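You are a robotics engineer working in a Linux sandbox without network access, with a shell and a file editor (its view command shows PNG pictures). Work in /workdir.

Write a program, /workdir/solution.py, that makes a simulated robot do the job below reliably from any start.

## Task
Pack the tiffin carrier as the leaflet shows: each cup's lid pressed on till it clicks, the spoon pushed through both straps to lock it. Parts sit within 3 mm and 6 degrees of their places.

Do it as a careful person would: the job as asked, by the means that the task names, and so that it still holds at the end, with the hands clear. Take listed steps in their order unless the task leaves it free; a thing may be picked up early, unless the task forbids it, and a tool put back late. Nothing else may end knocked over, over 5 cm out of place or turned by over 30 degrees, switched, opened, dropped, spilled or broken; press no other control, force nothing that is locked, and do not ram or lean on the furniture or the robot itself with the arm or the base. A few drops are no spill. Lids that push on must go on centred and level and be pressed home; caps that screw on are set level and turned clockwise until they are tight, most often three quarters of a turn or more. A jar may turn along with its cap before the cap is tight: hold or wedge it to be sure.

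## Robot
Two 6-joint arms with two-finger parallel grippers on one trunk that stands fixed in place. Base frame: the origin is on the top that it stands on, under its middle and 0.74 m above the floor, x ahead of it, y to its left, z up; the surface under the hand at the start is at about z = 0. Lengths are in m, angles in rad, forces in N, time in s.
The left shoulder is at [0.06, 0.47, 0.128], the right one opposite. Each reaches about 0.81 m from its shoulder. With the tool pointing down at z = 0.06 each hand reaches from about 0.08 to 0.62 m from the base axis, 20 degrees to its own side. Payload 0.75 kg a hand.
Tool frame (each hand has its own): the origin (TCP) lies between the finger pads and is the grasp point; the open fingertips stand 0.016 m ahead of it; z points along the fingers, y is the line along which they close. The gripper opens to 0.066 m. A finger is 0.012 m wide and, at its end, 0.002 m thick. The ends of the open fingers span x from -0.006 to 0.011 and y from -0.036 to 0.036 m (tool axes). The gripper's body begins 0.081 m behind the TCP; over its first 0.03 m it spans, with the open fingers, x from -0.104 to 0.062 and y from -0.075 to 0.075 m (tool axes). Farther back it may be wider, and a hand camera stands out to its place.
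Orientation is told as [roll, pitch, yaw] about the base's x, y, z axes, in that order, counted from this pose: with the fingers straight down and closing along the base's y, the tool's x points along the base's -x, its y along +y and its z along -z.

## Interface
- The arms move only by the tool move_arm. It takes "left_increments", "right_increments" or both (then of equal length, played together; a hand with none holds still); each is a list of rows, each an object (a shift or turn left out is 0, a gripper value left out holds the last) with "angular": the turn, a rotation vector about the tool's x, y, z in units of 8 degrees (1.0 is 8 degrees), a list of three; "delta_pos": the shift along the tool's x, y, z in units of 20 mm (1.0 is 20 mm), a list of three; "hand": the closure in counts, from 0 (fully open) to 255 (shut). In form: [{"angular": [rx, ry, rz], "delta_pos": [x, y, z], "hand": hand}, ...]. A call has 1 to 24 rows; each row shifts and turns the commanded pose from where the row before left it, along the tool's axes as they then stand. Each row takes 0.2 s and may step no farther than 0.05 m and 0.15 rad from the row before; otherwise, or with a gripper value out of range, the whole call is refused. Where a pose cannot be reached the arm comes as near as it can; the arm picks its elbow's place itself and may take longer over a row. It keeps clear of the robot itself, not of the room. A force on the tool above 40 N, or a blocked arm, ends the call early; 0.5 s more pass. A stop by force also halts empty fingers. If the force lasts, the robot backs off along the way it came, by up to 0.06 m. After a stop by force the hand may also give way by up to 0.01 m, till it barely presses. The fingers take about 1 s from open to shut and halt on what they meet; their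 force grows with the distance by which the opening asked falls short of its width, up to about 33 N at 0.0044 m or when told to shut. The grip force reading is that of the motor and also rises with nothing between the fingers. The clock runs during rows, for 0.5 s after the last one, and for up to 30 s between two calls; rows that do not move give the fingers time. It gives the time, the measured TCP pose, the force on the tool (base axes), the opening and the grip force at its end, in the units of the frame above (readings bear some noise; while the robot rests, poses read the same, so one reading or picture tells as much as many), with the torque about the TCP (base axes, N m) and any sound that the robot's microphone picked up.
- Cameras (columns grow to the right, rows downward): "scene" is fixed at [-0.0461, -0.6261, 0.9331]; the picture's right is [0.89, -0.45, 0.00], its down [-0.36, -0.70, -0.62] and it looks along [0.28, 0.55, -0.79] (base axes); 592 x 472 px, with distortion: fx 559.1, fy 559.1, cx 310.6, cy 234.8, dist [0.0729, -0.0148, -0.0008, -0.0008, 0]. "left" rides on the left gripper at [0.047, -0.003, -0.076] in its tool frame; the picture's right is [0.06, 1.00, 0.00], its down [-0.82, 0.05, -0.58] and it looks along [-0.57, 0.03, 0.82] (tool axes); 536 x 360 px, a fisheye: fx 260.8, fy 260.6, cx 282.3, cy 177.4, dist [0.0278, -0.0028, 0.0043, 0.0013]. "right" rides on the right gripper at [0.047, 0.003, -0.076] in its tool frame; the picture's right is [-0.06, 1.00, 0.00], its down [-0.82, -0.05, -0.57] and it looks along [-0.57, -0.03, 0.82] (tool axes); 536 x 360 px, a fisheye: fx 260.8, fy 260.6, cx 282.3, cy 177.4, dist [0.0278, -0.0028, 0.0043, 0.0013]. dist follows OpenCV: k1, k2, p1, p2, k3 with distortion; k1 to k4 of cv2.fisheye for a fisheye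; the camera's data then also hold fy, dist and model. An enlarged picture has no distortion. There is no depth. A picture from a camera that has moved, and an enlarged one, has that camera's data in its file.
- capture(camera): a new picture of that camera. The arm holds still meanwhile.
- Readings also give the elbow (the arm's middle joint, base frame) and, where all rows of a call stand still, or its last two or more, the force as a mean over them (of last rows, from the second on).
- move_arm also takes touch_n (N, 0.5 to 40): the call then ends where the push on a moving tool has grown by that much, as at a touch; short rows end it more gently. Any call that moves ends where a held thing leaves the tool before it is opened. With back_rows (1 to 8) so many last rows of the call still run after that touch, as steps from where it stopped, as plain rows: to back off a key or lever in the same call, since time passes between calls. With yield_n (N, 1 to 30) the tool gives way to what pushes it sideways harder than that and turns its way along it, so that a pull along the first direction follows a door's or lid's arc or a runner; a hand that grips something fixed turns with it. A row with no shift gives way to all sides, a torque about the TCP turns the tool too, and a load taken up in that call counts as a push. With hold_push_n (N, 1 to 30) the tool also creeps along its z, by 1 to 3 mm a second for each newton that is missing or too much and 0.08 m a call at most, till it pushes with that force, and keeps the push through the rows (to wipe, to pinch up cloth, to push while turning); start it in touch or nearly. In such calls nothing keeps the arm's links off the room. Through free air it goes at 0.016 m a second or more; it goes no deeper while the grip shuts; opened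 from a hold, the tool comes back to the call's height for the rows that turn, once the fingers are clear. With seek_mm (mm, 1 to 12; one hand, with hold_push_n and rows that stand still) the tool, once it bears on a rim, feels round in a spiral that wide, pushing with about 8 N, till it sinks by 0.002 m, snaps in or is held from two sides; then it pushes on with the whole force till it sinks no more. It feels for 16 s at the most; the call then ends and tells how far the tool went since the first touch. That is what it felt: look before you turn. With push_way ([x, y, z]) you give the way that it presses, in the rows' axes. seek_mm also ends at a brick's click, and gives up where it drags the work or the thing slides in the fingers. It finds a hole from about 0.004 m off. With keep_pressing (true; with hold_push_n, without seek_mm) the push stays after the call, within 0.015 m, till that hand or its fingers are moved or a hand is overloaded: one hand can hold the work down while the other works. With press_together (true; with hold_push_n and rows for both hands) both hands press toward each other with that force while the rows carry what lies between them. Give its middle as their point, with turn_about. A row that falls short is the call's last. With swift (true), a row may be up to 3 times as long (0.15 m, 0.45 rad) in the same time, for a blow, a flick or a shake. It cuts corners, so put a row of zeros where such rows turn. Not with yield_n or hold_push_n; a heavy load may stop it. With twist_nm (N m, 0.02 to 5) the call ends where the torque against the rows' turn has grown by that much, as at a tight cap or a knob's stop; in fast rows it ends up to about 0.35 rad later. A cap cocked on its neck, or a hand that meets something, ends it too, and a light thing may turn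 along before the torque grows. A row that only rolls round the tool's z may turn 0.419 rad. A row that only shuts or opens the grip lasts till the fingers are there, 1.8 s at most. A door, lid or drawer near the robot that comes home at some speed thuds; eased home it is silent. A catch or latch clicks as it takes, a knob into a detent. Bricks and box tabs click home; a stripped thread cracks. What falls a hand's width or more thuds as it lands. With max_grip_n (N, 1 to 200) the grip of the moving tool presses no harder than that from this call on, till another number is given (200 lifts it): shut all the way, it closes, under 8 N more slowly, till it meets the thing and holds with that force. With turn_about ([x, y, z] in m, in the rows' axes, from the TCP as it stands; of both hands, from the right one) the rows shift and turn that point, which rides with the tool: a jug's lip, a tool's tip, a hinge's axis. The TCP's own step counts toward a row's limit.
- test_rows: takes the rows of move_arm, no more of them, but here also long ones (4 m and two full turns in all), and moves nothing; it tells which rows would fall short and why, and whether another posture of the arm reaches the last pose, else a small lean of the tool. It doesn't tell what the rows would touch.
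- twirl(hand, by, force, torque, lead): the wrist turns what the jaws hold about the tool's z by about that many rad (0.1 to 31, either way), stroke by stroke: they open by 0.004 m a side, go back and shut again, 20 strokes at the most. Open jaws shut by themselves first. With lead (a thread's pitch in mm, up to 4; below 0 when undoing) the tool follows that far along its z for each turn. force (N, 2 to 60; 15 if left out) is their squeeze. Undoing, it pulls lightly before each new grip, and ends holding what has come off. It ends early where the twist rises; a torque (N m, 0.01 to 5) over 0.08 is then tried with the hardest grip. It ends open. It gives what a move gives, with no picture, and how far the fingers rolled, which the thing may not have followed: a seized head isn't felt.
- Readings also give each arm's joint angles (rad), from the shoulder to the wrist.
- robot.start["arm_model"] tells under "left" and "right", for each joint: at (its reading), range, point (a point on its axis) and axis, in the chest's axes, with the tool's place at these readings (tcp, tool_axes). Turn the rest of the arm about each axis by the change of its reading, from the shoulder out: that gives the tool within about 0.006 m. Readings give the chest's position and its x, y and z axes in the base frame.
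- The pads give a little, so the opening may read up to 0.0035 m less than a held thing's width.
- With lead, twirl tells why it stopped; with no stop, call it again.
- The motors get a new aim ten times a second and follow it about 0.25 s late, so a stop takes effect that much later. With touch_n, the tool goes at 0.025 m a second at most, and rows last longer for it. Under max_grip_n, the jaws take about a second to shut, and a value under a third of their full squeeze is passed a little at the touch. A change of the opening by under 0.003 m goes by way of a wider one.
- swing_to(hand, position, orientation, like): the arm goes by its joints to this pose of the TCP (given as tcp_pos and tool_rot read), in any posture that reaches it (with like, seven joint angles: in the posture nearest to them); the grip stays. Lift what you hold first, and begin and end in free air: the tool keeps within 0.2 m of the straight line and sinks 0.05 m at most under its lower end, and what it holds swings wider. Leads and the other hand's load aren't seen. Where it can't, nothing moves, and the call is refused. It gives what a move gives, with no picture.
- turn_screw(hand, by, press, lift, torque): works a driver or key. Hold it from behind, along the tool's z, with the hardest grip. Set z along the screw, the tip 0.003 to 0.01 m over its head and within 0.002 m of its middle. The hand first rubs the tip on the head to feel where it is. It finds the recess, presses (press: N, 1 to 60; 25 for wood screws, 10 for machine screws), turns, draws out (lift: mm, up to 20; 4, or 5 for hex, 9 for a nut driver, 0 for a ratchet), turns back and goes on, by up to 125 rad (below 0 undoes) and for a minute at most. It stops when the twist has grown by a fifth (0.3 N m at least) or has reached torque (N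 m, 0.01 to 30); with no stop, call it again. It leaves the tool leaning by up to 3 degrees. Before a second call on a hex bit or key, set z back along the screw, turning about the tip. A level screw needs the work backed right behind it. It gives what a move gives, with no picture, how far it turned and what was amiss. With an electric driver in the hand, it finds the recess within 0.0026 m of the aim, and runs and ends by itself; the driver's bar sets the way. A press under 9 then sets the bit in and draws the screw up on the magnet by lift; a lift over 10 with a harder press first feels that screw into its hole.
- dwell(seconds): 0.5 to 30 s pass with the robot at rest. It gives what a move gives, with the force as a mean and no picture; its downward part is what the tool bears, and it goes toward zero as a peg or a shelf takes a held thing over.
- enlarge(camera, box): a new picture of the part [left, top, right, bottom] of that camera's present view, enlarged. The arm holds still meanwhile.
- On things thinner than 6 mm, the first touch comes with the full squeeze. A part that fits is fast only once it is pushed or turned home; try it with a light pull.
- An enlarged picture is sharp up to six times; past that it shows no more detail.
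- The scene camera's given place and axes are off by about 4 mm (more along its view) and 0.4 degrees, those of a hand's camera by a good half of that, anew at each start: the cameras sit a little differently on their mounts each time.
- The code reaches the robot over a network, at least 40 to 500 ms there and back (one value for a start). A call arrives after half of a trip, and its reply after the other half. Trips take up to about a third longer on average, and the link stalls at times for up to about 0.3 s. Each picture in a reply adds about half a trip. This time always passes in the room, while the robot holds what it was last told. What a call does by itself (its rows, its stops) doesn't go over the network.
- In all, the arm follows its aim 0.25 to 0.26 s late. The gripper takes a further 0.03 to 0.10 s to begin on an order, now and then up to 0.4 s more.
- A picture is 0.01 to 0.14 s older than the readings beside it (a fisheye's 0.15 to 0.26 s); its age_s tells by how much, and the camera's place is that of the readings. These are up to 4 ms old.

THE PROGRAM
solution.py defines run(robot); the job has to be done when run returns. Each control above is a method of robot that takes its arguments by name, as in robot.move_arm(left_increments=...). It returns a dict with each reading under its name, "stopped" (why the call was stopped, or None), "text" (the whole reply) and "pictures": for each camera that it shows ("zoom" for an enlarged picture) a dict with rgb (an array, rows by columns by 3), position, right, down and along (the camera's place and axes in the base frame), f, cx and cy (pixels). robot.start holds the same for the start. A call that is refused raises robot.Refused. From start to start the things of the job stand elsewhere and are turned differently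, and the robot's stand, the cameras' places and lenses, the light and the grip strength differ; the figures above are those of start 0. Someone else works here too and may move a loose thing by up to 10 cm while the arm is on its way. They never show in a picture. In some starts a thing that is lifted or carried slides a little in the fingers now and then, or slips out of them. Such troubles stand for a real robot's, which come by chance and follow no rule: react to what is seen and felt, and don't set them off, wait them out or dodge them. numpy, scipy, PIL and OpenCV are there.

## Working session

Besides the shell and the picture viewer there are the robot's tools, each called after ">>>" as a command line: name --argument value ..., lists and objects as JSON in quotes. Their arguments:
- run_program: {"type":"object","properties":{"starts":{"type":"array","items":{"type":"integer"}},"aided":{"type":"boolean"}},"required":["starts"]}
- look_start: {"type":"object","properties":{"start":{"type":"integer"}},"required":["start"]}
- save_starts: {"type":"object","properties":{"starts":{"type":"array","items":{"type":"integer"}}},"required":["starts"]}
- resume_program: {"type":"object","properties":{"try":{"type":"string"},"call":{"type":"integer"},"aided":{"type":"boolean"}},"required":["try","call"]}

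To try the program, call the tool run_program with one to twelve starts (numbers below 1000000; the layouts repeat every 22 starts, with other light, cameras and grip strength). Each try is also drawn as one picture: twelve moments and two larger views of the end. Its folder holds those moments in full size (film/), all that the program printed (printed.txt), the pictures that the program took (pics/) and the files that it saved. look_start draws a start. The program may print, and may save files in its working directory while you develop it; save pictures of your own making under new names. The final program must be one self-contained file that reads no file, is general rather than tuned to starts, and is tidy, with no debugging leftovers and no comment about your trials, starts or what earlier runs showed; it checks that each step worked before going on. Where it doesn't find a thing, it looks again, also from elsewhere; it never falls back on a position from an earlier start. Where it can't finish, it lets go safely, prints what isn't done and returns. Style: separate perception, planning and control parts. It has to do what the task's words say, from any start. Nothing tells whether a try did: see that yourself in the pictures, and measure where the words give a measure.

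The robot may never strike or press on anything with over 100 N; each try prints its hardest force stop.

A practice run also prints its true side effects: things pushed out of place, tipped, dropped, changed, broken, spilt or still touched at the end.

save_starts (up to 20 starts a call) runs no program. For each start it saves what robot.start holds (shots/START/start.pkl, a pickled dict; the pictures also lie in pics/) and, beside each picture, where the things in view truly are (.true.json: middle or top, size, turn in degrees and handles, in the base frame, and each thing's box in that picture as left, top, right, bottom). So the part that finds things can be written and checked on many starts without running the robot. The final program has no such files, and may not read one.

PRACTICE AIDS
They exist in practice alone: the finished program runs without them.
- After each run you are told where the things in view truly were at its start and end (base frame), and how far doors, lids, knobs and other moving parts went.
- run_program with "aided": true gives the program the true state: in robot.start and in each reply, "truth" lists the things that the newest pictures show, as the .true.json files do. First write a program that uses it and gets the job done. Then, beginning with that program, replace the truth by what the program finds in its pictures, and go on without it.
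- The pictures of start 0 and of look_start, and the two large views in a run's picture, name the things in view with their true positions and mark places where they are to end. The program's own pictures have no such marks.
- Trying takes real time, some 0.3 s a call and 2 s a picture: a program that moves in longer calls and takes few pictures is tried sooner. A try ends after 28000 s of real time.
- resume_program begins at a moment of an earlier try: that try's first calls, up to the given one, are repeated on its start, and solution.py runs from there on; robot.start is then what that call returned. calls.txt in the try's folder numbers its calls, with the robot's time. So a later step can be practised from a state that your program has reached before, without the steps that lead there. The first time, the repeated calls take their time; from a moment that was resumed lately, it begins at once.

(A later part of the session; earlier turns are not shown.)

>>> run_program --starts '[198,199,200,201,203,205,208,210,211,213,214,219]' --aided true

```text
start 198: the program ran to its end; ended at 1758 s after 1165 calls; force stops 0; side effects: none; picture: runs/036_start198/film.png
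truly, at the start (base frame, m): tiffin frame middle [0.367, 0.162, 0.102], turned -167.0 degrees; rice tier middle [0.141, 0.313, 0.031], turned -17.0 degrees; empty tier middle [0.326, 0.339, 0.031], turned -1.0 degrees; pickle cup middle [0.153, 0.007, 0.016], turned 91.0 degrees; pickle cup middle [0.082, -0.138, 0.016], turned -6.0 degrees; pickle cup middle [0.146, 0.118, 0.016], turned 99.0 degrees; empty tier middle [0.541, 0.535, 0.031], turned -83.0 degrees; chutney cup middle [0.437, 0.024, 0.016], turned -26.0 degrees; chutney cup middle [0.344, -0.158, 0.016], turned 4.0 degrees; chutney cup middle [0.408, -0.066, 0.016], turned -105.0 degrees; tiffin cover middle [0.317, 0.519, 0.025], turned -70.0 degrees; locking spoon middle [0.5, -0.152, 0.013], turned -90.0 degrees; cup lid middle [0.101, -0.257, 0.01], turned -63.0 degrees; cup lid middle [0.19, -0.112, 0.01], turned 3.0 degrees; cup lid middle [0.6, -0.248, 0.01], turned 70.0 degrees; cup lid middle [0.238, 0.009, 0.01], turned -177.0 degrees
truly, at the end (base frame, m): tiffin frame middle [0.369, 0.159, 0.102], turned -172.0 degrees; rice tier middle [0.37, 0.159, 0.036], turned -172.0 degrees; empty tier middle [0.369, 0.158, 0.092], turned 8.0 degrees; empty tier middle [0.369, 0.159, 0.148], turned -171.0 degrees; tiffin cover middle [0.369, 0.159, 0.198], turned -172.0 degrees; locking spoon middle [0.34, 0.155, 0.182], turned -172.0 degrees; cooker tank middle [0.37, -0.74, 0.057], turned -90.0 degrees; cooker leg middle [0.218, -0.527, 0.106], turned -101.0 degrees; priming dish middle [0.367, -0.937, 0.015], turned -90.0 degrees; parts board middle [0.33, -1.025, 0.008], turned -90.0 degrees
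inj spoon carry 0.10

start 199: the program ran to its end; ended at 1621 s after 1167 calls; force stops 0; side effects: none; picture: runs/036_start199/film.png
truly, at the start (base frame, m): tiffin frame middle [0.363, 0.063, 0.102], turned -93.0 degrees; rice tier middle [0.089, 0.133, 0.031], turned 179.0 degrees; empty tier middle [0.383, 0.236, 0.031], turned -92.0 degrees; pickle cup middle [0.412, -0.071, 0.016], turned 112.0 degrees; pickle cup middle [0.271, -0.094, 0.016], turned -165.0 degrees; pickle cup middle [0.643, -0.293, 0.016], turned -34.0 degrees; empty tier middle [0.629, 0.401, 0.031], turned 155.0 degrees; chutney cup middle [0.23, 0.117, 0.016], turned 173.0 degrees; chutney cup middle [0.433, -0.172, 0.016], turned -175.0 degrees; chutney cup middle [0.516, 0.01, 0.016], turned 88.0 degrees; tiffin cover middle [0.164, 0.316, 0.025], turned 172.0 degrees; locking spoon middle [0.5, -0.252, 0.013], turned -90.0 degrees; cup lid middle [0.138, -0.23, 0.01], turned 130.0 degrees; cup lid middle [0.125, 0.011, 0.01], turned -156.0 degrees; cup lid middle [0.239, -0.248, 0.01], turned -88.0 degrees; cup lid middle [0.209, -0.374, 0.01], turned -105.0 degrees
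truly, at the end (base frame, m): tiffin frame middle [0.367, 0.069, 0.102], turned -92.0 degrees; rice tier middle [0.367, 0.071, 0.036], turned 88.0 degrees; empty tier middle [0.368, 0.07, 0.092], turned 88.0 degrees; empty tier middle [0.368, 0.071, 0.148], turned 88.0 degrees; tiffin cover middle [0.367, 0.07, 0.198], turned 88.0 degrees; locking spoon middle [0.369, 0.098, 0.182], turned 89.0 degrees; cooker leg middle [0.215, -0.622, 0.106], turned -90.0 degrees; pump plunger middle [0.215, -0.674, 0.046], turned -90.0 degrees; cooker leg middle [0.215, -0.57, 0.106], turned -90.0 degrees; cooker tank middle [0.37, -0.84, 0.057], turned -90.0 degrees
rice tier: it is not where it was
chutney cup: there is no free way for the arm
chutney cup: there is no free way for the arm
chutney cup: there is no free way for the arm
chutney cup: there is no free way for the arm
chutney cup: there is no free way for the arm
inj spoon carry 0.25

start 200: the program ran to its end; ended at 1955 s after 1173 calls; force stops 0; side effects: none; picture: runs/036_start200/film.png
truly, at the start (base frame, m): tiffin frame middle [0.374, 0.15, 0.102], turned -99.0 degrees; rice tier middle [0.186, 0.136, 0.031], turned 177.0 degrees; empty tier middle [0.201, 0.314, 0.031], turned 90.0 degrees; pickle cup middle [0.147, -0.279, 0.016], turned -21.0 degrees; pickle cup middle [0.416, 0.302, 0.016], turned -134.0 degrees; pickle cup middle [0.385, -0.032, 0.016], turned -52.0 degrees; empty tier middle [0.624, 0.493, 0.031], turned 112.0 degrees; chutney cup middle [0.116, -0.029, 0.016], turned -91.0 degrees; chutney cup middle [0.089, -0.129, 0.016], turned -175.0 degrees; chutney cup middle [0.515, 0.157, 0.016], turned -12.0 degrees; tiffin cover middle [0.269, 0.534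, 0.025], turned -74.0 degrees; locking spoon middle [0.51, -0.151, 0.013], turned -97.0 degrees; cup lid middle [0.177, -0.139, 0.01], turned -95.0 degrees; cup lid middle [0.256, -0.205, 0.01], turned -94.0 degrees; cup lid middle [0.339, -0.204, 0.01], turned -82.0 degrees; cup lid middle [0.283, 0.014, 0.01], turned -144.0 degrees
truly, at the end (base frame, m): tiffin frame middle [0.375, 0.149, 0.102], turned -99.0 degrees; rice tier middle [0.375, 0.15, 0.036], turned 81.0 degrees; empty tier middle [0.375, 0.15, 0.092], turned -99.0 degrees; empty tier middle [0.374, 0.15, 0.148], turned 82.0 degrees; tiffin cover middle [0.374, 0.15, 0.198], turned -98.0 degrees; locking spoon middle [0.378, 0.178, 0.182], turned 82.0 degrees; cooker tank middle [0.37, -0.74, 0.057], turned -90.0 degrees; priming dish middle [0.367, -0.937, 0.015], turned -90.0 degrees; parts board middle [0.33, -1.025, 0.008], turned -90.0 degrees; cooker leg middle [0.22, -0.526, 0.106], turned -101.0 degrees; outer burner cap middle [0.367, -1.025, 0.023], turned -90.0 degrees
lid: it has turned in the fingers
inj empty tier lead 0.18
inj chutney cup carry 0.28
cover: the arm stopped in row 1 (left hand): the held thing left the tool; the commanded pose is now the measured one
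inj spoon carry 0.10

start 201: the program ran to its end; ended at 647 s after 454 calls; force stops 0; side effects: ks leaflet was pushed out of place; picture: runs/036_start201/film.png
truly, at the start (base frame, m): tiffin frame middle [0.346, 0.289, 0.102], turned 69.0 degrees; rice tier middle [0.268, 0.53, 0.031], turned -72.0 degrees; empty tier middle [0.465, 0.478, 0.031], turned 8.0 degrees; pickle cup middle [0.178, 0.176, 0.016], turned 20.0 degrees; pickle cup middle [0.268, 0.15, 0.016], turned -91.0 degrees; pickle cup middle [0.491, 0.307, 0.016], turned -55.0 degrees; empty tier middle [0.549, 0.724, 0.031], turned 51.0 degrees; chutney cup middle [0.173, 0.274, 0.016], turned -29.0 degrees; chutney cup middle [0.294, 0.035, 0.016], turned 75.0 degrees; chutney cup middle [0.417, 0.134, 0.016], turned 115.0 degrees; tiffin cover middle [0.28, 0.727, 0.025], turned -156.0 degrees; locking spoon middle [0.541, 0.074, 0.013], turned -95.0 degrees; cup lid middle [0.243, -0.079, 0.01], turned 1.0 degrees; cup lid middle [0.447, 0.044, 0.01], turned 69.0 degrees; cup lid middle [0.465, -0.074, 0.01], turned -99.0 degrees; cup lid middle [0.07, 0.11, 0.01], turned -105.0 degrees
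truly, at the end (base frame, m): tiffin frame middle [0.346, 0.289, 0.102], turned 69.0 degrees; rice tier middle [0.346, 0.287, 0.036], turned 69.0 degrees; empty tier middle [0.346, 0.288, 0.092], turned -112.0 degrees; pickle cup middle [0.178, 0.176, 0.016], turned 20.0 degrees; pickle cup middle [0.345, 0.255, 0.083], turned -159.0 degrees; pickle cup middle [0.315, 0.302, 0.083], turned -121.0 degrees; empty tier middle [0.549, 0.724, 0.031], turned 51.0 degrees; chutney cup middle [0.173, 0.274, 0.016], turned -29.0 degrees; chutney cup middle [0.294, 0.035, 0.016], turned 75.0 degrees; chutney cup middle [0.417, 0.134, 0.016], turned 115.0 degrees; tiffin cover middle [0.28, 0.727, 0.025], turned -156.0 degrees; locking spoon middle [0.539, -0.557, 0.003], turned -145.0 degrees; cup lid middle [0.243, -0.079, 0.01], turned 1.0 degrees; cup lid middle [0.447, 0.044, 0.01], turned 69.0 degrees; cup lid middle [0.465, -0.074, 0.01], turned -99.0 degrees; cup lid middle [0.07, 0.11, 0.01], turned -105.0 degrees
inj rice tier carry 0.31
inj empty tier lead 0.19
inj pickle cup lead 0.18
pickle cup: it is not where it was
spoon: the arm stopped in row 8 (right hand): the held thing left the tool; the commanded pose is now the measured one
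Not finished: the spoon is nowhere to be seen. Not packed: pickle cup, pickle cup, lid, lid, lid, empty tier, chutney cup, chutney cup, chutney cup, lid, lid, lid, cover, spoon.

start 203: the program ran to its end; ended at 1562 s after 1188 calls; force stops 0; side effects: none; picture: runs/036_start203/film.png
truly, at the start (base frame, m): tiffin frame middle [0.375, 0.106, 0.102], turned -97.0 degrees; rice tier middle [0.167, 0.317, 0.031], turned -114.0 degrees; empty tier middle [0.382, 0.304, 0.031], turned -17.0 degrees; pickle cup middle [0.206, 0.104, 0.016], turned -53.0 degrees; pickle cup middle [0.106, 0.115, 0.016], turned -103.0 degrees; pickle cup middle [0.534, 0.104, 0.016], turned -138.0 degrees; empty tier middle [0.51, 0.534, 0.031], turned -2.0 degrees; chutney cup middle [0.136, -0.109, 0.016], turned 62.0 degrees; chutney cup middle [0.327, -0.078, 0.016], turned -171.0 degrees; chutney cup middle [0.536, -0.026, 0.016], turned -84.0 degrees; tiffin cover middle [0.246, 0.609, 0.025], turned 139.0 degrees; locking spoon middle [0.478, -0.214, 0.013], turned -104.0 degrees; cup lid middle [0.238, -0.147, 0.01], turned 97.0 degrees; cup lid middle [0.242, -0.001, 0.01], turned 79.0 degrees; cup lid middle [0.632, -0.122, 0.01], turned -93.0 degrees; cup lid middle [0.325, -0.2, 0.01], turned -98.0 degrees
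truly, at the end (base frame, m): tiffin frame middle [0.377, 0.107, 0.102], turned -98.0 degrees; rice tier middle [0.377, 0.107, 0.036], turned 82.0 degrees; empty tier middle [0.377, 0.106, 0.092], turned -98.0 degrees; empty tier middle [0.377, 0.106, 0.148], turned -98.0 degrees; tiffin cover middle [0.377, 0.106, 0.198], turned 82.0 degrees; locking spoon middle [0.381, 0.135, 0.182], turned 82.0 degrees; priming dish middle [0.367, -0.937, 0.015], turned -90.0 degrees; cooker tank middle [0.37, -0.74, 0.057], turned -90.0 degrees; parts board middle [0.33, -1.025, 0.008], turned -90.0 degrees; cooker leg middle [0.211, -0.526, 0.106], turned -102.0 degrees; pump plunger middle [0.215, -0.574, 0.046], turned -90.0 degrees
inj rice tier lead 0.28
inj empty tier carry 0.28
pickle cup: it is not where it was
inj chutney cup carry 0.22
inj cover carry 0.30

start 205: the program ran to its end; ended at 1817 s after 1385 calls; force stops 0; side effects: none; picture: runs/036_start205/film.png
truly, at the start (base frame, m): tiffin frame middle [0.381, 0.107, 0.102], turned -112.0 degrees; rice tier middle [0.104, 0.302, 0.031], turned 168.0 degrees; empty tier middle [0.369, 0.338, 0.031], turned -72.0 degrees; pickle cup middle [0.199, 0.156, 0.016], turned 38.0 degrees; pickle cup middle [0.166, 0.064, 0.016], turned 95.0 degrees; pickle cup middle [0.542, 0.073, 0.016], turned 135.0 degrees; empty tier middle [0.538, 0.558, 0.031], turned -92.0 degrees; chutney cup middle [0.303, -0.158, 0.016], turned -92.0 degrees; chutney cup middle [0.089, -0.033, 0.016], turned 6.0 degrees; chutney cup middle [0.604, -0.23, 0.016], turned 118.0 degrees; tiffin cover middle [0.269, 0.555, 0.025], turned 155.0 degrees; locking spoon middle [0.521, -0.132, 0.013], turned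 -94.0 degrees; cup lid middle [0.191, -0.195, 0.01], turned -2.0 degrees; cup lid middle [0.401, -0.201, 0.01], turned -92.0 degrees; cup lid middle [0.444, -0.043, 0.01], turned 177.0 degrees; cup lid middle [0.376, -0.287, 0.01], turned -29.0 degrees
truly, at the end (base frame, m): tiffin frame middle [0.394, 0.109, 0.102], turned -114.0 degrees; rice tier middle [0.395, 0.11, 0.036], turned 66.0 degrees; empty tier middle [0.395, 0.11, 0.092], turned -114.0 degrees; empty tier middle [0.395, 0.11, 0.148], turned -114.0 degrees; tiffin cover middle [0.394, 0.11, 0.198], turned 66.0 degrees; locking spoon middle [0.406, 0.136, 0.182], turned 66.0 degrees; parts board middle [0.33, -1.025, 0.008], turned -90.0 degrees; priming dish middle [0.367, -0.937, 0.015], turned -90.0 degrees; cooker tank middle [0.37, -0.74, 0.057], turned -90.0 degrees; cooker leg middle [0.22, -0.527, 0.106], turned -93.0 degrees
empty tier: it is not where it was
lid: it has turned in the fingers
lid: it cannot be put there as it sits in the hand
lid: it cannot be put there as it sits in the hand
lid: it has turned in the fingers
inj empty tier carry 0.28
inj cover lead 0.25

start 208: the program ran to its end; ended at 1534 s after 1105 calls; force stops 0; side effects: none; picture: runs/036_start208/film.png
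truly, at the start (base frame, m): tiffin frame middle [0.376, 0.136, 0.102], turned -83.0 degrees; rice tier middle [0.208, 0.318, 0.031], turned -100.0 degrees; empty tier middle [0.428, 0.31, 0.031], turned -84.0 degrees; pickle cup middle [0.249, -0.004, 0.016], turned -2.0 degrees; pickle cup middle [0.144, 0.166, 0.016], turned 75.0 degrees; pickle cup middle [0.4, -0.064, 0.016], turned -131.0 degrees; empty tier middle [0.512, 0.508, 0.031], turned -111.0 degrees; chutney cup middle [0.511, 0.039, 0.016], turned 42.0 degrees; chutney cup middle [0.395, -0.156, 0.016], turned -129.0 degrees; chutney cup middle [0.382, -0.252, 0.016], turned -169.0 degrees; tiffin cover middle [0.281, 0.528, 0.025], turned -52.0 degrees; locking spoon middle [0.514, -0.167, 0.013], turned -92.0 degrees; cup lid middle [0.29, -0.183, 0.01], turned 117.0 degrees; cup lid middle [0.296, -0.272, 0.01], turned 179.0 degrees; cup lid middle [0.637, -0.127, 0.01], turned 47.0 degrees; cup lid middle [0.057, -0.164, 0.01], turned -177.0 degrees
truly, at the end (base frame, m): tiffin frame middle [0.38, 0.143, 0.102], turned -81.0 degrees; rice tier middle [0.38, 0.142, 0.036], turned 99.0 degrees; empty tier middle [0.381, 0.141, 0.092], turned 99.0 degrees; empty tier middle [0.38, 0.142, 0.148], turned -81.0 degrees; tiffin cover middle [0.38, 0.142, 0.198], turned -81.0 degrees; locking spoon middle [0.377, 0.171, 0.182], turned 99.0 degrees; cooker tank middle [0.37, -0.74, 0.057], turned -90.0 degrees; priming dish middle [0.367, -0.937, 0.015], turned -90.0 degrees; parts board middle [0.33, -1.025, 0.008], turned -90.0 degrees; outer burner cap middle [0.367, -1.025, 0.023], turned -90.0 degrees
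empty tier: it does not go in

start 210: the program ran to its end; ended at 328 s after 252 calls; force stops 0; side effects: none; picture: runs/036_start210/film.png
truly, at the start (base frame, m): tiffin frame middle [0.197, 0.304, 0.102], turned 10.0 degrees; rice tier middle [0.252, 0.537, 0.031], turned -86.0 degrees; empty tier middle [0.446, 0.546, 0.031], turned -88.0 degrees; pickle cup middle [0.24, 0.118, 0.016], turned -32.0 degrees; pickle cup middle [0.285, 0.014, 0.016], turned 52.0 degrees; pickle cup middle [0.502, 0.351, 0.016], turned 90.0 degrees; empty tier middle [0.544, 0.723, 0.031], turned 8.0 degrees; chutney cup middle [0.395, -0.002, 0.016], turned -98.0 degrees; chutney cup middle [0.417, 0.151, 0.016], turned 5.0 degrees; chutney cup middle [0.367, 0.385, 0.016], turned -91.0 degrees; tiffin cover middle [0.316, 0.795, 0.025], turned -111.0 degrees; locking spoon middle [0.513, 0.021, 0.013], turned -88.0 degrees; cup lid middle [0.088, 0.086, 0.01], turned -55.0 degrees; cup lid middle [0.464, 0.235, 0.01], turned 132.0 degrees; cup lid middle [0.337, 0.116, 0.01], turned 66.0 degrees; cup lid middle [0.194, 0.011, 0.01], turned -115.0 degrees
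truly, at the end (base frame, m): tiffin frame middle [0.197, 0.303, 0.102], turned 11.0 degrees; rice tier middle [0.197, 0.303, 0.036], turned -168.0 degrees; empty tier middle [0.278, 0.682, 0.041], turned 134.0 degrees; pickle cup middle [0.24, 0.118, 0.016], turned -32.0 degrees; pickle cup middle [0.285, 0.014, 0.016], turned 52.0 degrees; pickle cup middle [0.502, 0.351, 0.016], turned 90.0 degrees; empty tier middle [0.544, 0.723, 0.031], turned 8.0 degrees; chutney cup middle [0.395, -0.002, 0.016], turned -98.0 degrees; chutney cup middle [0.417, 0.151, 0.016], turned 5.0 degrees; chutney cup middle [0.367, 0.385, 0.016], turned -91.0 degrees; tiffin cover middle [0.317, 0.795, 0.025], turned -111.0 degrees; locking spoon middle [0.513, 0.021, 0.013], turned -88.0 degrees; cup lid middle [0.088, 0.086, 0.01], turned -55.0 degrees; cup lid middle [0.464, 0.235, 0.01], turned 132.0 degrees; cup lid middle [0.337, 0.116, 0.01], turned 66.0 degrees; cup lid middle [0.194, 0.011, 0.01], turned -115.0 degrees
rice tier: it is not where it was
inj rice tier lead 0.07
rice tier: the arm stopped in row 9 (left hand): the held thing left the tool; the commanded pose is now the measured one
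inj empty tier carry 0.29
Not finished: the empty tier is nowhere to be seen. Not packed: empty tier, pickle cup, pickle cup, pickle cup, lid, lid, lid, empty tier, chutney cup, chutney cup, chutney cup, lid, lid, lid, cover, spoon.

start 211: the program ran to its end; ended at 226 s after 162 calls; force stops 0; side effects: none; picture: runs/036_start211/film.png
truly, at the start (base frame, m): tiffin frame middle [0.358, 0.153, 0.102], turned -99.0 degrees; rice tier middle [0.235, 0.341, 0.031], turned 158.0 degrees; empty tier middle [0.16, 0.142, 0.031], turned 74.0 degrees; pickle cup middle [0.282, -0.005, 0.016], turned -79.0 degrees; pickle cup middle [0.129, -0.021, 0.016], turned 164.0 degrees; pickle cup middle [0.533, 0.04, 0.016], turned -122.0 degrees; empty tier middle [0.464, 0.356, 0.031], turned -18.0 degrees; chutney cup middle [0.225, -0.282, 0.016], turned -154.0 degrees; chutney cup middle [0.352, -0.099, 0.016], turned 80.0 degrees; chutney cup middle [0.422, 0.009, 0.016], turned 103.0 degrees; tiffin cover middle [0.284, 0.539, 0.025], turned 15.0 degrees; locking spoon middle [0.508, -0.156, 0.013], turned -88.0 degrees; cup lid middle [0.407, -0.298, 0.01], turned -103.0 degrees; cup lid middle [0.251, -0.086, 0.01], turned 73.0 degrees; cup lid middle [0.399, -0.193, 0.01], turned -104.0 degrees; cup lid middle [0.125, -0.224, 0.01], turned 37.0 degrees
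truly, at the end (base frame, m): tiffin frame middle [0.389, 0.156, 0.102], turned -126.0 degrees; rice tier middle [0.346, 0.223, 0.04], turned 114.0 degrees; empty tier middle [0.16, 0.142, 0.031], turned 74.0 degrees; pickle cup middle [0.282, -0.005, 0.016], turned -79.0 degrees; pickle cup middle [0.129, -0.021, 0.016], turned 164.0 degrees; pickle cup middle [0.533, 0.04, 0.016], turned -122.0 degrees; empty tier middle [0.464, 0.356, 0.031], turned -18.0 degrees; chutney cup middle [0.225, -0.282, 0.016], turned -154.0 degrees; chutney cup middle [0.352, -0.099, 0.016], turned 80.0 degrees; chutney cup middle [0.422, 0.009, 0.016], turned 103.0 degrees; tiffin cover middle [0.284, 0.539, 0.025], turned 15.0 degrees; locking spoon middle [0.508, -0.156, 0.013], turned -88.0 degrees; cup lid middle [0.407, -0.298, 0.01], turned -103.0 degrees; cup lid middle [0.251, -0.086, 0.01], turned 73.0 degrees; cup lid middle [0.399, -0.193, 0.01], turned -104.0 degrees; cup lid middle [0.125, -0.224, 0.01], turned 37.0 degrees
inj rice tier carry 0.32
rice tier: the frame has been moved
Not finished: the rice tier is nowhere to be seen. Not packed: rice tier, empty tier, pickle cup, pickle cup, pickle cup, lid, lid, lid, empty tier, chutney cup, chutney cup, chutney cup, lid, lid, lid, cover, spoon.

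start 213: the program ran to its end; ended at 1226 s after 945 calls; force stops 0; side effects: none; picture: runs/036_start213/film.png
truly, at the start (base frame, m): tiffin frame middle [0.36, 0.237, 0.102], turned -81.0 degrees; rice tier middle [0.246, 0.468, 0.031], turned -19.0 degrees; empty tier middle [0.455, 0.462, 0.031], turned -89.0 degrees; pickle cup middle [0.259, -0.072, 0.016], turned 106.0 degrees; pickle cup middle [0.502, 0.248, 0.016], turned -128.0 degrees; pickle cup middle [0.195, 0.153, 0.016], turned 55.0 degrees; empty tier middle [0.482, 0.656, 0.031], turned 175.0 degrees; chutney cup middle [0.149, 0.246, 0.016], turned 130.0 degrees; chutney cup middle [0.163, -0.027, 0.016], turned 8.0 degrees; chutney cup middle [0.143, 0.061, 0.016], turned -177.0 degrees; tiffin cover middle [0.275, 0.662, 0.025], turned 88.0 degrees; locking spoon middle [0.513, -0.074, 0.013], turned -90.0 degrees; cup lid middle [0.307, 0.092, 0.01], turned -105.0 degrees; cup lid middle [0.413, -0.023, 0.01], turned 84.0 degrees; cup lid middle [0.625, -0.029, 0.01], turned -76.0 degrees; cup lid middle [0.531, 0.126, 0.01], turned 95.0 degrees
truly, at the end (base frame, m): tiffin frame middle [0.359, 0.237, 0.102], turned -80.0 degrees; rice tier middle [0.359, 0.237, 0.036], turned -80.0 degrees; empty tier middle [0.36, 0.236, 0.092], turned -80.0 degrees; empty tier middle [0.36, 0.237, 0.148], turned 100.0 degrees; tiffin cover middle [0.359, 0.237, 0.198], turned 99.0 degrees; locking spoon middle [0.354, 0.265, 0.182], turned 99.0 degrees; parts board middle [0.33, -0.925, 0.008], turned -90.0 degrees; outer burner cap middle [0.367, -0.925, 0.023], turned -90.0 degrees; priming dish middle [0.367, -0.837, 0.015], turned -90.0 degrees
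inj cover carry 0.28

start 214: the program ran to its end; ended at 1475 s after 984 calls; force stops 0; side effects: tf rice was dropped, not set down; tf chutney1 was dropped, not set down; tf chutney0 was dropped, not set down; tf tier0 was dropped, not set down; tf cover was dropped, not set down; picture: runs/036_start214/film.png
truly, at the start (base frame, m): tiffin frame middle [0.469, 0.291, 0.102], turned 113.0 degrees; rice tier middle [0.244, 0.402, 0.031], turned 87.0 degrees; empty tier middle [0.485, 0.472, 0.031], turned -90.0 degrees; pickle cup middle [0.416, -0.081, 0.016], turned -148.0 degrees; pickle cup middle [0.187, 0.133, 0.016], turned 86.0 degrees; pickle cup middle [0.417, 0.101, 0.016], turned -89.0 degrees; empty tier middle [0.469, 0.708, 0.031], turned -84.0 degrees; chutney cup middle [0.189, 0.042, 0.016], turned -84.0 degrees; chutney cup middle [0.31, 0.029, 0.016], turned -113.0 degrees; chutney cup middle [0.205, 0.276, 0.016], turned 6.0 degrees; tiffin cover middle [0.194, 0.634, 0.025], turned 156.0 degrees; locking spoon middle [0.487, -0.013, 0.013], turned -91.0 degrees; cup lid middle [0.302, -0.084, 0.01], turned -4.0 degrees; cup lid middle [0.105, 0.074, 0.01], turned 110.0 degrees; cup lid middle [0.305, 0.282, 0.01], turned -28.0 degrees; cup lid middle [0.195, -0.135, 0.01], turned 68.0 degrees
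truly, at the end (base frame, m): tiffin frame middle [0.469, 0.291, 0.102], turned 112.0 degrees; rice tier middle [0.469, 0.291, 0.036], turned -68.0 degrees; empty tier middle [0.469, 0.29, 0.092], turned -68.0 degrees; empty tier middle [0.469, 0.29, 0.148], turned -68.0 degrees; tiffin cover middle [0.468, 0.291, 0.198], turned -68.0 degrees; locking spoon middle [0.458, 0.317, 0.182], turned 112.0 degrees; parts board middle [0.33, -0.875, 0.008], turned -90.0 degrees; outer burner cap middle [0.367, -0.875, 0.023], turned -90.0 degrees; priming dish middle [0.367, -0.787, 0.015], turned -90.0 degrees
rice tier: the arm stopped in row 1 (left hand): the held thing left the tool; the commanded pose is now the measured one
inj rice tier carry 0.31
inj empty tier carry 0.31
pickle cup: the arm stopped in row 7 (left hand): the held thing left the tool; the commanded pose is now the measured one
chutney cup: it is not where it was
inj chutney cup carry 0.29
inj chutney cup carry 0.28
inj cover carry 0.30

start 219: the program ran to its end; ended at 797 s after 631 calls; force stops 0; side effects: tf pickle0 was dropped, not set down; tf chutney2 was dropped, not set down; tf tier1 was dropped, not set down; tf tier0 was dropped, not set down; picture: runs/036_start219/film.png
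truly, at the start (base frame, m): tiffin frame middle [0.18, 0.315, 0.102], turned -177.0 degrees; rice tier middle [0.327, 0.548, 0.031], turned -108.0 degrees; empty tier middle [0.501, 0.441, 0.031], turned 94.0 degrees; pickle cup middle [0.341, 0.362, 0.016], turned 162.0 degrees; pickle cup middle [0.41, 0.107, 0.016], turned -135.0 degrees; pickle cup middle [0.33, 0.231, 0.016], turned -167.0 degrees; empty tier middle [0.569, 0.705, 0.031], turned 119.0 degrees; chutney cup middle [0.418, 0.017, 0.016], turned -3.0 degrees; chutney cup middle [0.212, 0.136, 0.016], turned 177.0 degrees; chutney cup middle [0.424, 0.258, 0.016], turned -145.0 degrees; tiffin cover middle [0.365, 0.779, 0.025], turned 28.0 degrees; locking spoon middle [0.5, 0.048, 0.013], turned -90.0 degrees; cup lid middle [0.119, 0.057, 0.01], turned -178.0 degrees; cup lid middle [0.286, 0.044, 0.01], turned -125.0 degrees; cup lid middle [0.547, 0.232, 0.01], turned 157.0 degrees; cup lid middle [0.415, -0.079, 0.01], turned -160.0 degrees
truly, at the end (base frame, m): tiffin frame middle [0.18, 0.317, 0.102], turned -178.0 degrees; rice tier middle [0.18, 0.317, 0.036], turned -177.0 degrees; empty tier middle [0.179, 0.317, 0.092], turned -178.0 degrees; empty tier middle [0.18, 0.317, 0.148], turned -178.0 degrees; chutney cup middle [0.151, 0.329, 0.139], turned -166.0 degrees; chutney cup middle [0.183, 0.283, 0.139], turned -129.0 degrees; chutney cup middle [0.207, 0.334, 0.139], turned 135.0 degrees; tiffin cover middle [0.365, 0.779, 0.025], turned 28.0 degrees; locking spoon middle [0.5, 0.048, 0.013], turned -90.0 degrees; cup lid middle [0.415, -0.079, 0.01], turned -160.0 degrees; cup lid middle [0.129, -0.076, 0.01], turned -113.0 degrees; cup lid middle [0.588, -0.004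, 0.01], turned -50.0 degrees; parts board middle [0.33, -0.825, 0.008], turned -90.0 degrees; outer burner cap middle [0.367, -0.825, 0.023], turned -90.0 degrees
inj empty tier carry 0.28
empty tier: the arm stopped in row 1 (left hand): the held thing left the tool; the commanded pose is now the measured one
inj pickle cup carry 0.28
inj empty tier carry 0.30
inj chutney cup carry 0.28
inj chutney cup lead 0.20
Not finished: the chutney cup is out of reach. Not packed: chutney cup, lid, lid, lid, cover, spoon.
```

```bash
cd /workdir && ls && wc -l src/* && cat src/80_job.py
```

```text
__pycache__
exp
pics
runs
shots
solution.py
src
start0
tools
v
   148 src/00_head.py
   206 src/10_shapes.py
   160 src/20_robot.py
   269 src/30_vision.py
   300 src/40_world.py
   162 src/50_finder.py
   177 src/55_tracker.py
   463 src/60_planning.py
   132 src/70_control.py
   334 src/80_job.py
  2351 total
# ======================================================================================
# The job: handling one thing
# ======================================================================================

FINGERTIPS = np.array([PAD + [0, 0.01, 0], PAD - [0, 0.01, 0]])


def view(x, y, yaw, lean=0):
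    return pose([x, y, SAFE_HEIGHT], rot_z(yaw * DEG) @ rot_y(lean * DEG) @ TOOL_DOWN)


RESTS = {"left": view(0.30, 0.47, 35), "right": view(0.06, -0.88, -90)}
VIEWS = [("left", RESTS["left"]), ("right", view(0.36, -0.33, 35, 10)), ("right", view(0.28, -0.42, 0, 15)),
         ("left", view(0.24, 0.27, -105, 10)), ("left", view(0.36, 0.25, -20)), ("left", view(0.25, 0.45, 115, 10))]


class Handler:
    """Takes things and puts them down, looking before and after each step."""

    def __init__(self, robot):
        self.world = World(robot.start)
        self.eyes, self.planner = Eyes(robot, self.world), Planner(self.world)
        self.tracker = Tracker(self.eyes)
        self.arms = {limb: Arm(robot, self.world, limb) for limb in self.world.limbs.values()}
        self.limb, self.grasp = self.world.limbs["left"], None

    @property
    def arm(self):
        return self.arms[self.limb]

    def lift(self, limb):
        path = self.planner.rise(limb)
        if path:
            self.arms[limb].follow([path], STEADY)

    def approach(self, limb, goal, lowest=0):
        """Takes the tool through free air to where a straight way leads on to the goal."""
        self.lift(limb)
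        self.arms[limb].regain_aim()
        self.arms[limb].follow(self.planner.route(limb, goal, lowest), FAST)

    def park(self, *limbs):
        for limb in limbs:
            if deviation(limb.pose(), RESTS[limb.name], PALM.skin).max() > 0.04:
                self.approach(limb, RESTS[limb.name], SAFE_HEIGHT)

    def survey(self, wanted, least=0):
        """Looks over the table from ever more places, until the wanted things are found."""
        world = self.world
        self.park(self.limb, *self.arms)
        self.tracker.take_stock(self.eyes.overview())
        for count, (opening, (name, goal)) in enumerate(itertools.product((FULL_OPENING, 5 * MM), VIEWS)):
            limb = world.limbs[name]
            if count >= least and not set(wanted) & set(world.missing):
                break
            with suppress(Setback):
                self.approach(limb, goal, SAFE_HEIGHT)
                if not world.held_by(limb) and abs(limb.opening - opening) > 3 * MM:
                    self.arms[limb].grip(opening)
                self.tracker.take_stock(self.eyes.calibrate(limb))
            if name == "left" and goal is not RESTS[name] and set(wanted) & set(world.missing):
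                self.tracker.take_stock(self.eyes.overview())

    def seek(self, thing, floor=0):
        """Looks for a missing thing near where it was, on a floor in the carrier and all over the table."""
        eyes, world, tracker = self.eyes, self.world, self.tracker
        if thing in world.lost():
            tracker.take_stock(eyes.hand_picture(self.limb))
        if thing in world.lost():
            tracker.take_stock(eyes.scene_picture(thing, margin=0.14))
        if floor and thing in world.missing:
            self.park(self.limb)
            picture = eyes.scene_picture(tracker.frame, margin=0.05)
            tracker.check_frame(picture)
            Search(eyes, picture).run(floor)
        if thing in world.missing:
            self.survey([thing])
        if thing in world.missing:
            raise Unfinished(f"the {thing.kind} is nowhere to be seen")

    def pick(self, kind):
        """The loose thing of this kind that is nearest to the frame."""
        if not self.world.loose(kind):
            self.seek(next(thing for thing in self.world.missing if thing.kind == kind))
        return min(self.world.loose(kind), key=lambda thing: distance(thing, self.tracker.frame.pose()))

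    def take(self, thing, transfer):
        def above(height):
            tool = thing.pose() @ grasp.tool
            return raised(tool, digging(tool, grasp.width)) @ pose(height * unit(tool[2, :3] * [1, 0, 1]))

        self.park(*(limb for limb in self.arms if limb is not transfer.limb))
        limb, grasp = self.limb, self.grasp = transfer.limb, transfer.grasp
        arm, eyes, tracker = self.arm, self.eyes, self.tracker
        thing.turn(transfer.turn)
        hover = lookout(thing, above(0))
        self.approach(limb, hover)
        if norm(difference(limb.pose(), hover)[:3]) > 25 * MM:
            tracker.check_frame(eyes.scene_picture(tracker.frame, margin=0.08))
            arm.slide(hover, FAST / 2)
        if self.planner.gauge(limb, FULL_OPENING)(limb.joints) > FREE_AIR / 2:
            arm.grip(FULL_OPENING)
        picture = eyes.calibrate(limb)
        tracker.recognise(picture, thing)
        tracker.review(picture, hover, thing)
        if deviation(lookout(thing, above(0)), hover, FINGERTIPS).max() > 15 * MM:
            raise Setback("it has been moved")
        if thing.kind in TIERS:
            tracker.check_lugs(thing, NUDGED, picture)
        arm.slide(above(27 * MM), opening=grasp.opening)
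        tracker.recognise(eyes.hand_picture(limb), thing)
        arm.settle(above(25 * MM), FINGERTIPS, (2.5, 6))
        arm.slide(above(3 * MM))
        arm.settle(above(0), FINGERTIPS, (1, 1.5))
        if deviation(limb.pose(), above(0), FINGERTIPS).max() > 9 * MM:
            raise Blocked("something is in the hand's way")
        if digging(raised(above(0), -MM), grasp.width):
            arm.press(limb.pose(), -2 * UP)
        arm.grip(0, grasp.force)
        if not grasp.least < limb.opening < grasp.width + 3 * MM:
            arm.grip(grasp.opening)
            grasp.cost += 1
            self.world.loosen(thing, spread(4, 8, 5, 4) if thing.kind == "spoon" else NUDGED)
            raise Setback("the fingers missed it")
        self.world.hand_over(thing, limb)
        self.world.loosen(thing, slip_of(thing) + spread(1, 1, 1, 1))

    def check_hold(self, thing, seat):
        """A thing that has twisted in the fingers may only go back to the table."""
        if self.limb.opening < 0.6 * MM:
            self.world.lose(thing)
            raise Setback("it has slipped out of the fingers")
        if seat.base and self.limb.opening < 0.45 * self.grasp.width:
            raise Setback("it has twisted in the fingers")

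    def deliver(self, thing, seat):
        """Carries what is held to a seat and presses it on; unless it has to click, it is let go there."""
        station = seat.station_of(thing)
        if station in (None, len(seat.way) - 1):
            self.lift(self.limb)
            self.check_hold(thing, seat)
            self.tracker.follow([self.eyes.hand_picture(self.limb)], thing)
            turn, station = self.planner.turn_for(thing, self.grasp, seat), len(seat.way) - 1
            if turn is None:
                raise Setback("it cannot be put there as it sits in the hand")
            thing.turn(inverse(turn))
            self.approach(self.limb, seat.pose(station) @ inverse(thing.local))
            if thing.kind in TIERS:
                self.tracker.check_lugs(thing, slip_of(thing))
        else:
            thing.turn(seat.nearest_turn(thing))
        self.arm.clicked = False
        self.lead_in(thing, seat, station)
        self.press_on(thing, seat)
        if seat.then:
            self.tracker.join(thing, seat, SLID)
        elif not isinstance(seat, Stroke):
            self.let_go(thing, seat)

    def lead_in(self, thing, seat, station):
        """Leads what is held from station to station; where it snags, it goes back by one."""
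        def goal():
            return seat.pose(station) @ pose(seat.tight * shift * MM) @ inverse(thing.local)

        limb, arm, planned = self.limb, self.arm, thing.local
        shift, shifts = 0, itertools.cycle((1.2, -1.2, 0, 2.4, -2.4, 0))
        advanced, retreats = False, 0
        try:
            while retreats < 9:
                if seat.then and arm.clicked:
                    return
                self.check_hold(thing, seat)
                seen = self.tracker.watch(limb, thing, seat) or seat.base is None
                turned = tilt_of(inverse(planned) @ thing.local) > MOST_TILT
                if turned and not self.planner.has_room(thing, self.grasp, seat):
                    raise Setback("it has turned in the fingers")
                skin = carry(thing.local, thing.shape.skin)
                if seen and not seat.snags(limb.pose(), goal(), skin):
                    arm.settle(goal(), skin, seat.aims[station], seat.direction(), free=station > 0)
                    if station == 0:
                        return
                    station, advanced = station - 1, True
                else:
                    if advanced and abs(seat.slant(thing)) > 2 * DEG:
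                        shift = np.clip(shift + 1.5 * np.sign(seat.slant(thing)), -2.4, 2.4)
                    elif advanced:
                        shift = next(shifts)
                    station, advanced, retreats = min(station + 1, len(seat.way) - 1), False, retreats + 1
                arm.slide(goal(), 1.5 * SLOW, free=station > 0)
            raise Setback("it does not go in")
        except Setback:
            self.back_out(seat, station)
            raise

    def back_out(self, seat, station):
        """Goes back along the seat's way without turning the hand."""
        tool, (here, *places) = self.limb.pose(), seat.poses()[station:]
        for place in places:
            self.arm.slide(pose(place[:3, 3] - here[:3, 3]) @ tool, 1.5 * SLOW)

    def press_on(self, thing, seat):
        arm, goal = self.arm, seat.pose() @ inverse(thing.local)
        for force in seat.forces:
            arm.press(goal, -UP * force)
            if arm.clicked:
                break
        if seat.then and not arm.clicked:
            arm.slide(seat.pose(2) @ inverse(thing.local))
            self.world.loosen(seat.base, SLID)
            raise Setback("it did not click")
        if seat.forces:
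            arm.relax()

    def pull_test(self, lid, seat):
        """A click may go unheard: the lid is on if its cup comes up with it."""
        self.lift(self.limb)
        self.check_hold(lid, seat)
        return self.tracker.cup_hangs(self.limb, lid, seat)

    def let_go(self, thing, seat):
        self.world.hand_over(thing, seat.base)
        self.arm.grip(self.grasp.release)
        self.arm.slide(raised(self.limb.pose(), 45 * MM))
        self.tracker.see_off(self.limb, thing, seat)

    def spot_for(self, thing):
        """A free spot on the table for a thing as it sits in the hand, or None."""
        spots = self.planner.spots(thing)
        return next((spot for spot in spots if self.planner.turn_for(thing, self.grasp, spot) is not None), None)

    def fill(self, seat, thing):
        """Brings a thing to its seat; after a setback it goes on from how things then stand."""
        grasps, spot, setbacks, blocks = grasps_for(thing), None, 0, 0
        for _ in range(18):
            seat = seat.then if seat.then and seat.base.bearer is thing else seat
            try:
                if self.tracker.frame in self.world.missing:
                    self.seek(self.tracker.frame)
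                elif thing in self.world.missing:
                    self.seek(thing, seat.base and seat.pose()[2, 3])
                elif thing.bearer is self.limb:
                    if setbacks:
                        self.arm.grip(0, self.grasp.force)
                    if setbacks and seat.then and self.pull_test(thing, seat):
                        seat = seat.then
                    self.deliver(thing, (self.spot_for(thing) if setbacks > 2 else spot) or seat)
                    if isinstance(seat, Stroke) and thing.bearer:
                        return
                elif seat.holds(thing):
                    return
                elif (transfer := self.planner.transfer(thing, seat, grasps)).limb:
                    self.take(thing, transfer)
                    spot, setbacks = None if transfer.seat is seat else transfer.seat, 0
                else:
                    self.sweep_in(thing)
            except Setback as setback:
                print(f"{thing.kind}: {setback}")
                setbacks += 1
                if isinstance(setback, Blocked):
                    grasps, blocks = [grasp for grasp in grasps if grasp is not self.grasp], blocks + 1
                if blocks > 3:
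                    break
        raise Unfinished(f"the {thing.kind} could not be brought to its place")

    def sweep_in(self, thing):
        """Sweeps a cup or lid that no hand can take nearer with the spoon."""
        if thing.kind not in ROUND or thing.bearer:
            raise Unfinished(f"no arm can bring the {thing.kind} to its place")
        spoon = self.pick("spoon")
        self.fill(self.planner.stroke(spoon, thing), spoon)
        self.world.lose(thing)
        self.withdraw()

    def withdraw(self):
        """Sets down what is still held, on a free spot if possible, and takes both hands away."""
        for attempt in range(4):
            with suppress(Setback):
                thing = self.world.held_by(self.limb)
                spot = thing and attempt < 2 and self.spot_for(thing)
                if spot:
                    self.deliver(thing, spot)
                elif thing:
                    self.arm.slide(raised(self.limb.pose(), -self.planner.descent(self.limb)))
                    self.world.hand_over(thing, None)
                    self.arm.grip(self.grasp.release)
                self.park(self.limb, *self.arms)


# ======================================================================================
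# The job: the leaflet's steps
# ======================================================================================

class Packer:
    """Packs the carrier from the bottom up."""

    def __init__(self, handler):
        self.handler, self.world, self.frame = handler, handler.world, handler.tracker.frame
        self.to_do = ["rice tier", "empty tier", *["pickle cup"] * 3, *["lid"] * 3,
                      "empty tier", *["chutney cup"] * 3, *["lid"] * 3, "cover", "spoon"]

    def put_next(self, seat):
        thing = self.handler.pick(self.to_do[0])
        self.handler.fill(seat, thing)
        self.to_do.pop(0)
        return thing

    def lock_side(self):
        """The frame looks the same from both ends; the spoon's bowl goes where the arms reach better."""
        spoon, planner = self.handler.pick("spoon"), self.handler.planner
        return min((0, np.pi), key=lambda side: planner.effort(spoon, spoon_seat(self.frame, side).poses()))

    def pack(self):
        self.handler.survey(list(self.world.missing), least=2)
        self.handler.pick("frame")
        self.put_next(tier_seat(self.frame, 0))
        side = self.lock_side()
        bearings = np.add(CUP_BEARINGS, side)
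        for level in (1, 2):
            dish = self.put_next(tier_seat(self.frame, level))
            cups = [self.put_next(cup_seat(dish, bearing)) for bearing in bearings]
            for cup, bearing in zip(cups, bearings):
                self.put_next(lid_seat(cup, dish, bearing))
        self.put_next(cover_seat(self.frame))
        self.put_next(spoon_seat(self.frame, side))


def run(robot):
    handler = Handler(robot)
    packer = Packer(handler)
    try:
        packer.pack()
    except (Setback, Unfinished) as reason:
        print(f"Not finished: {reason}. Not packed: {', '.join(packer.to_do)}.")
    handler.withdraw()
```

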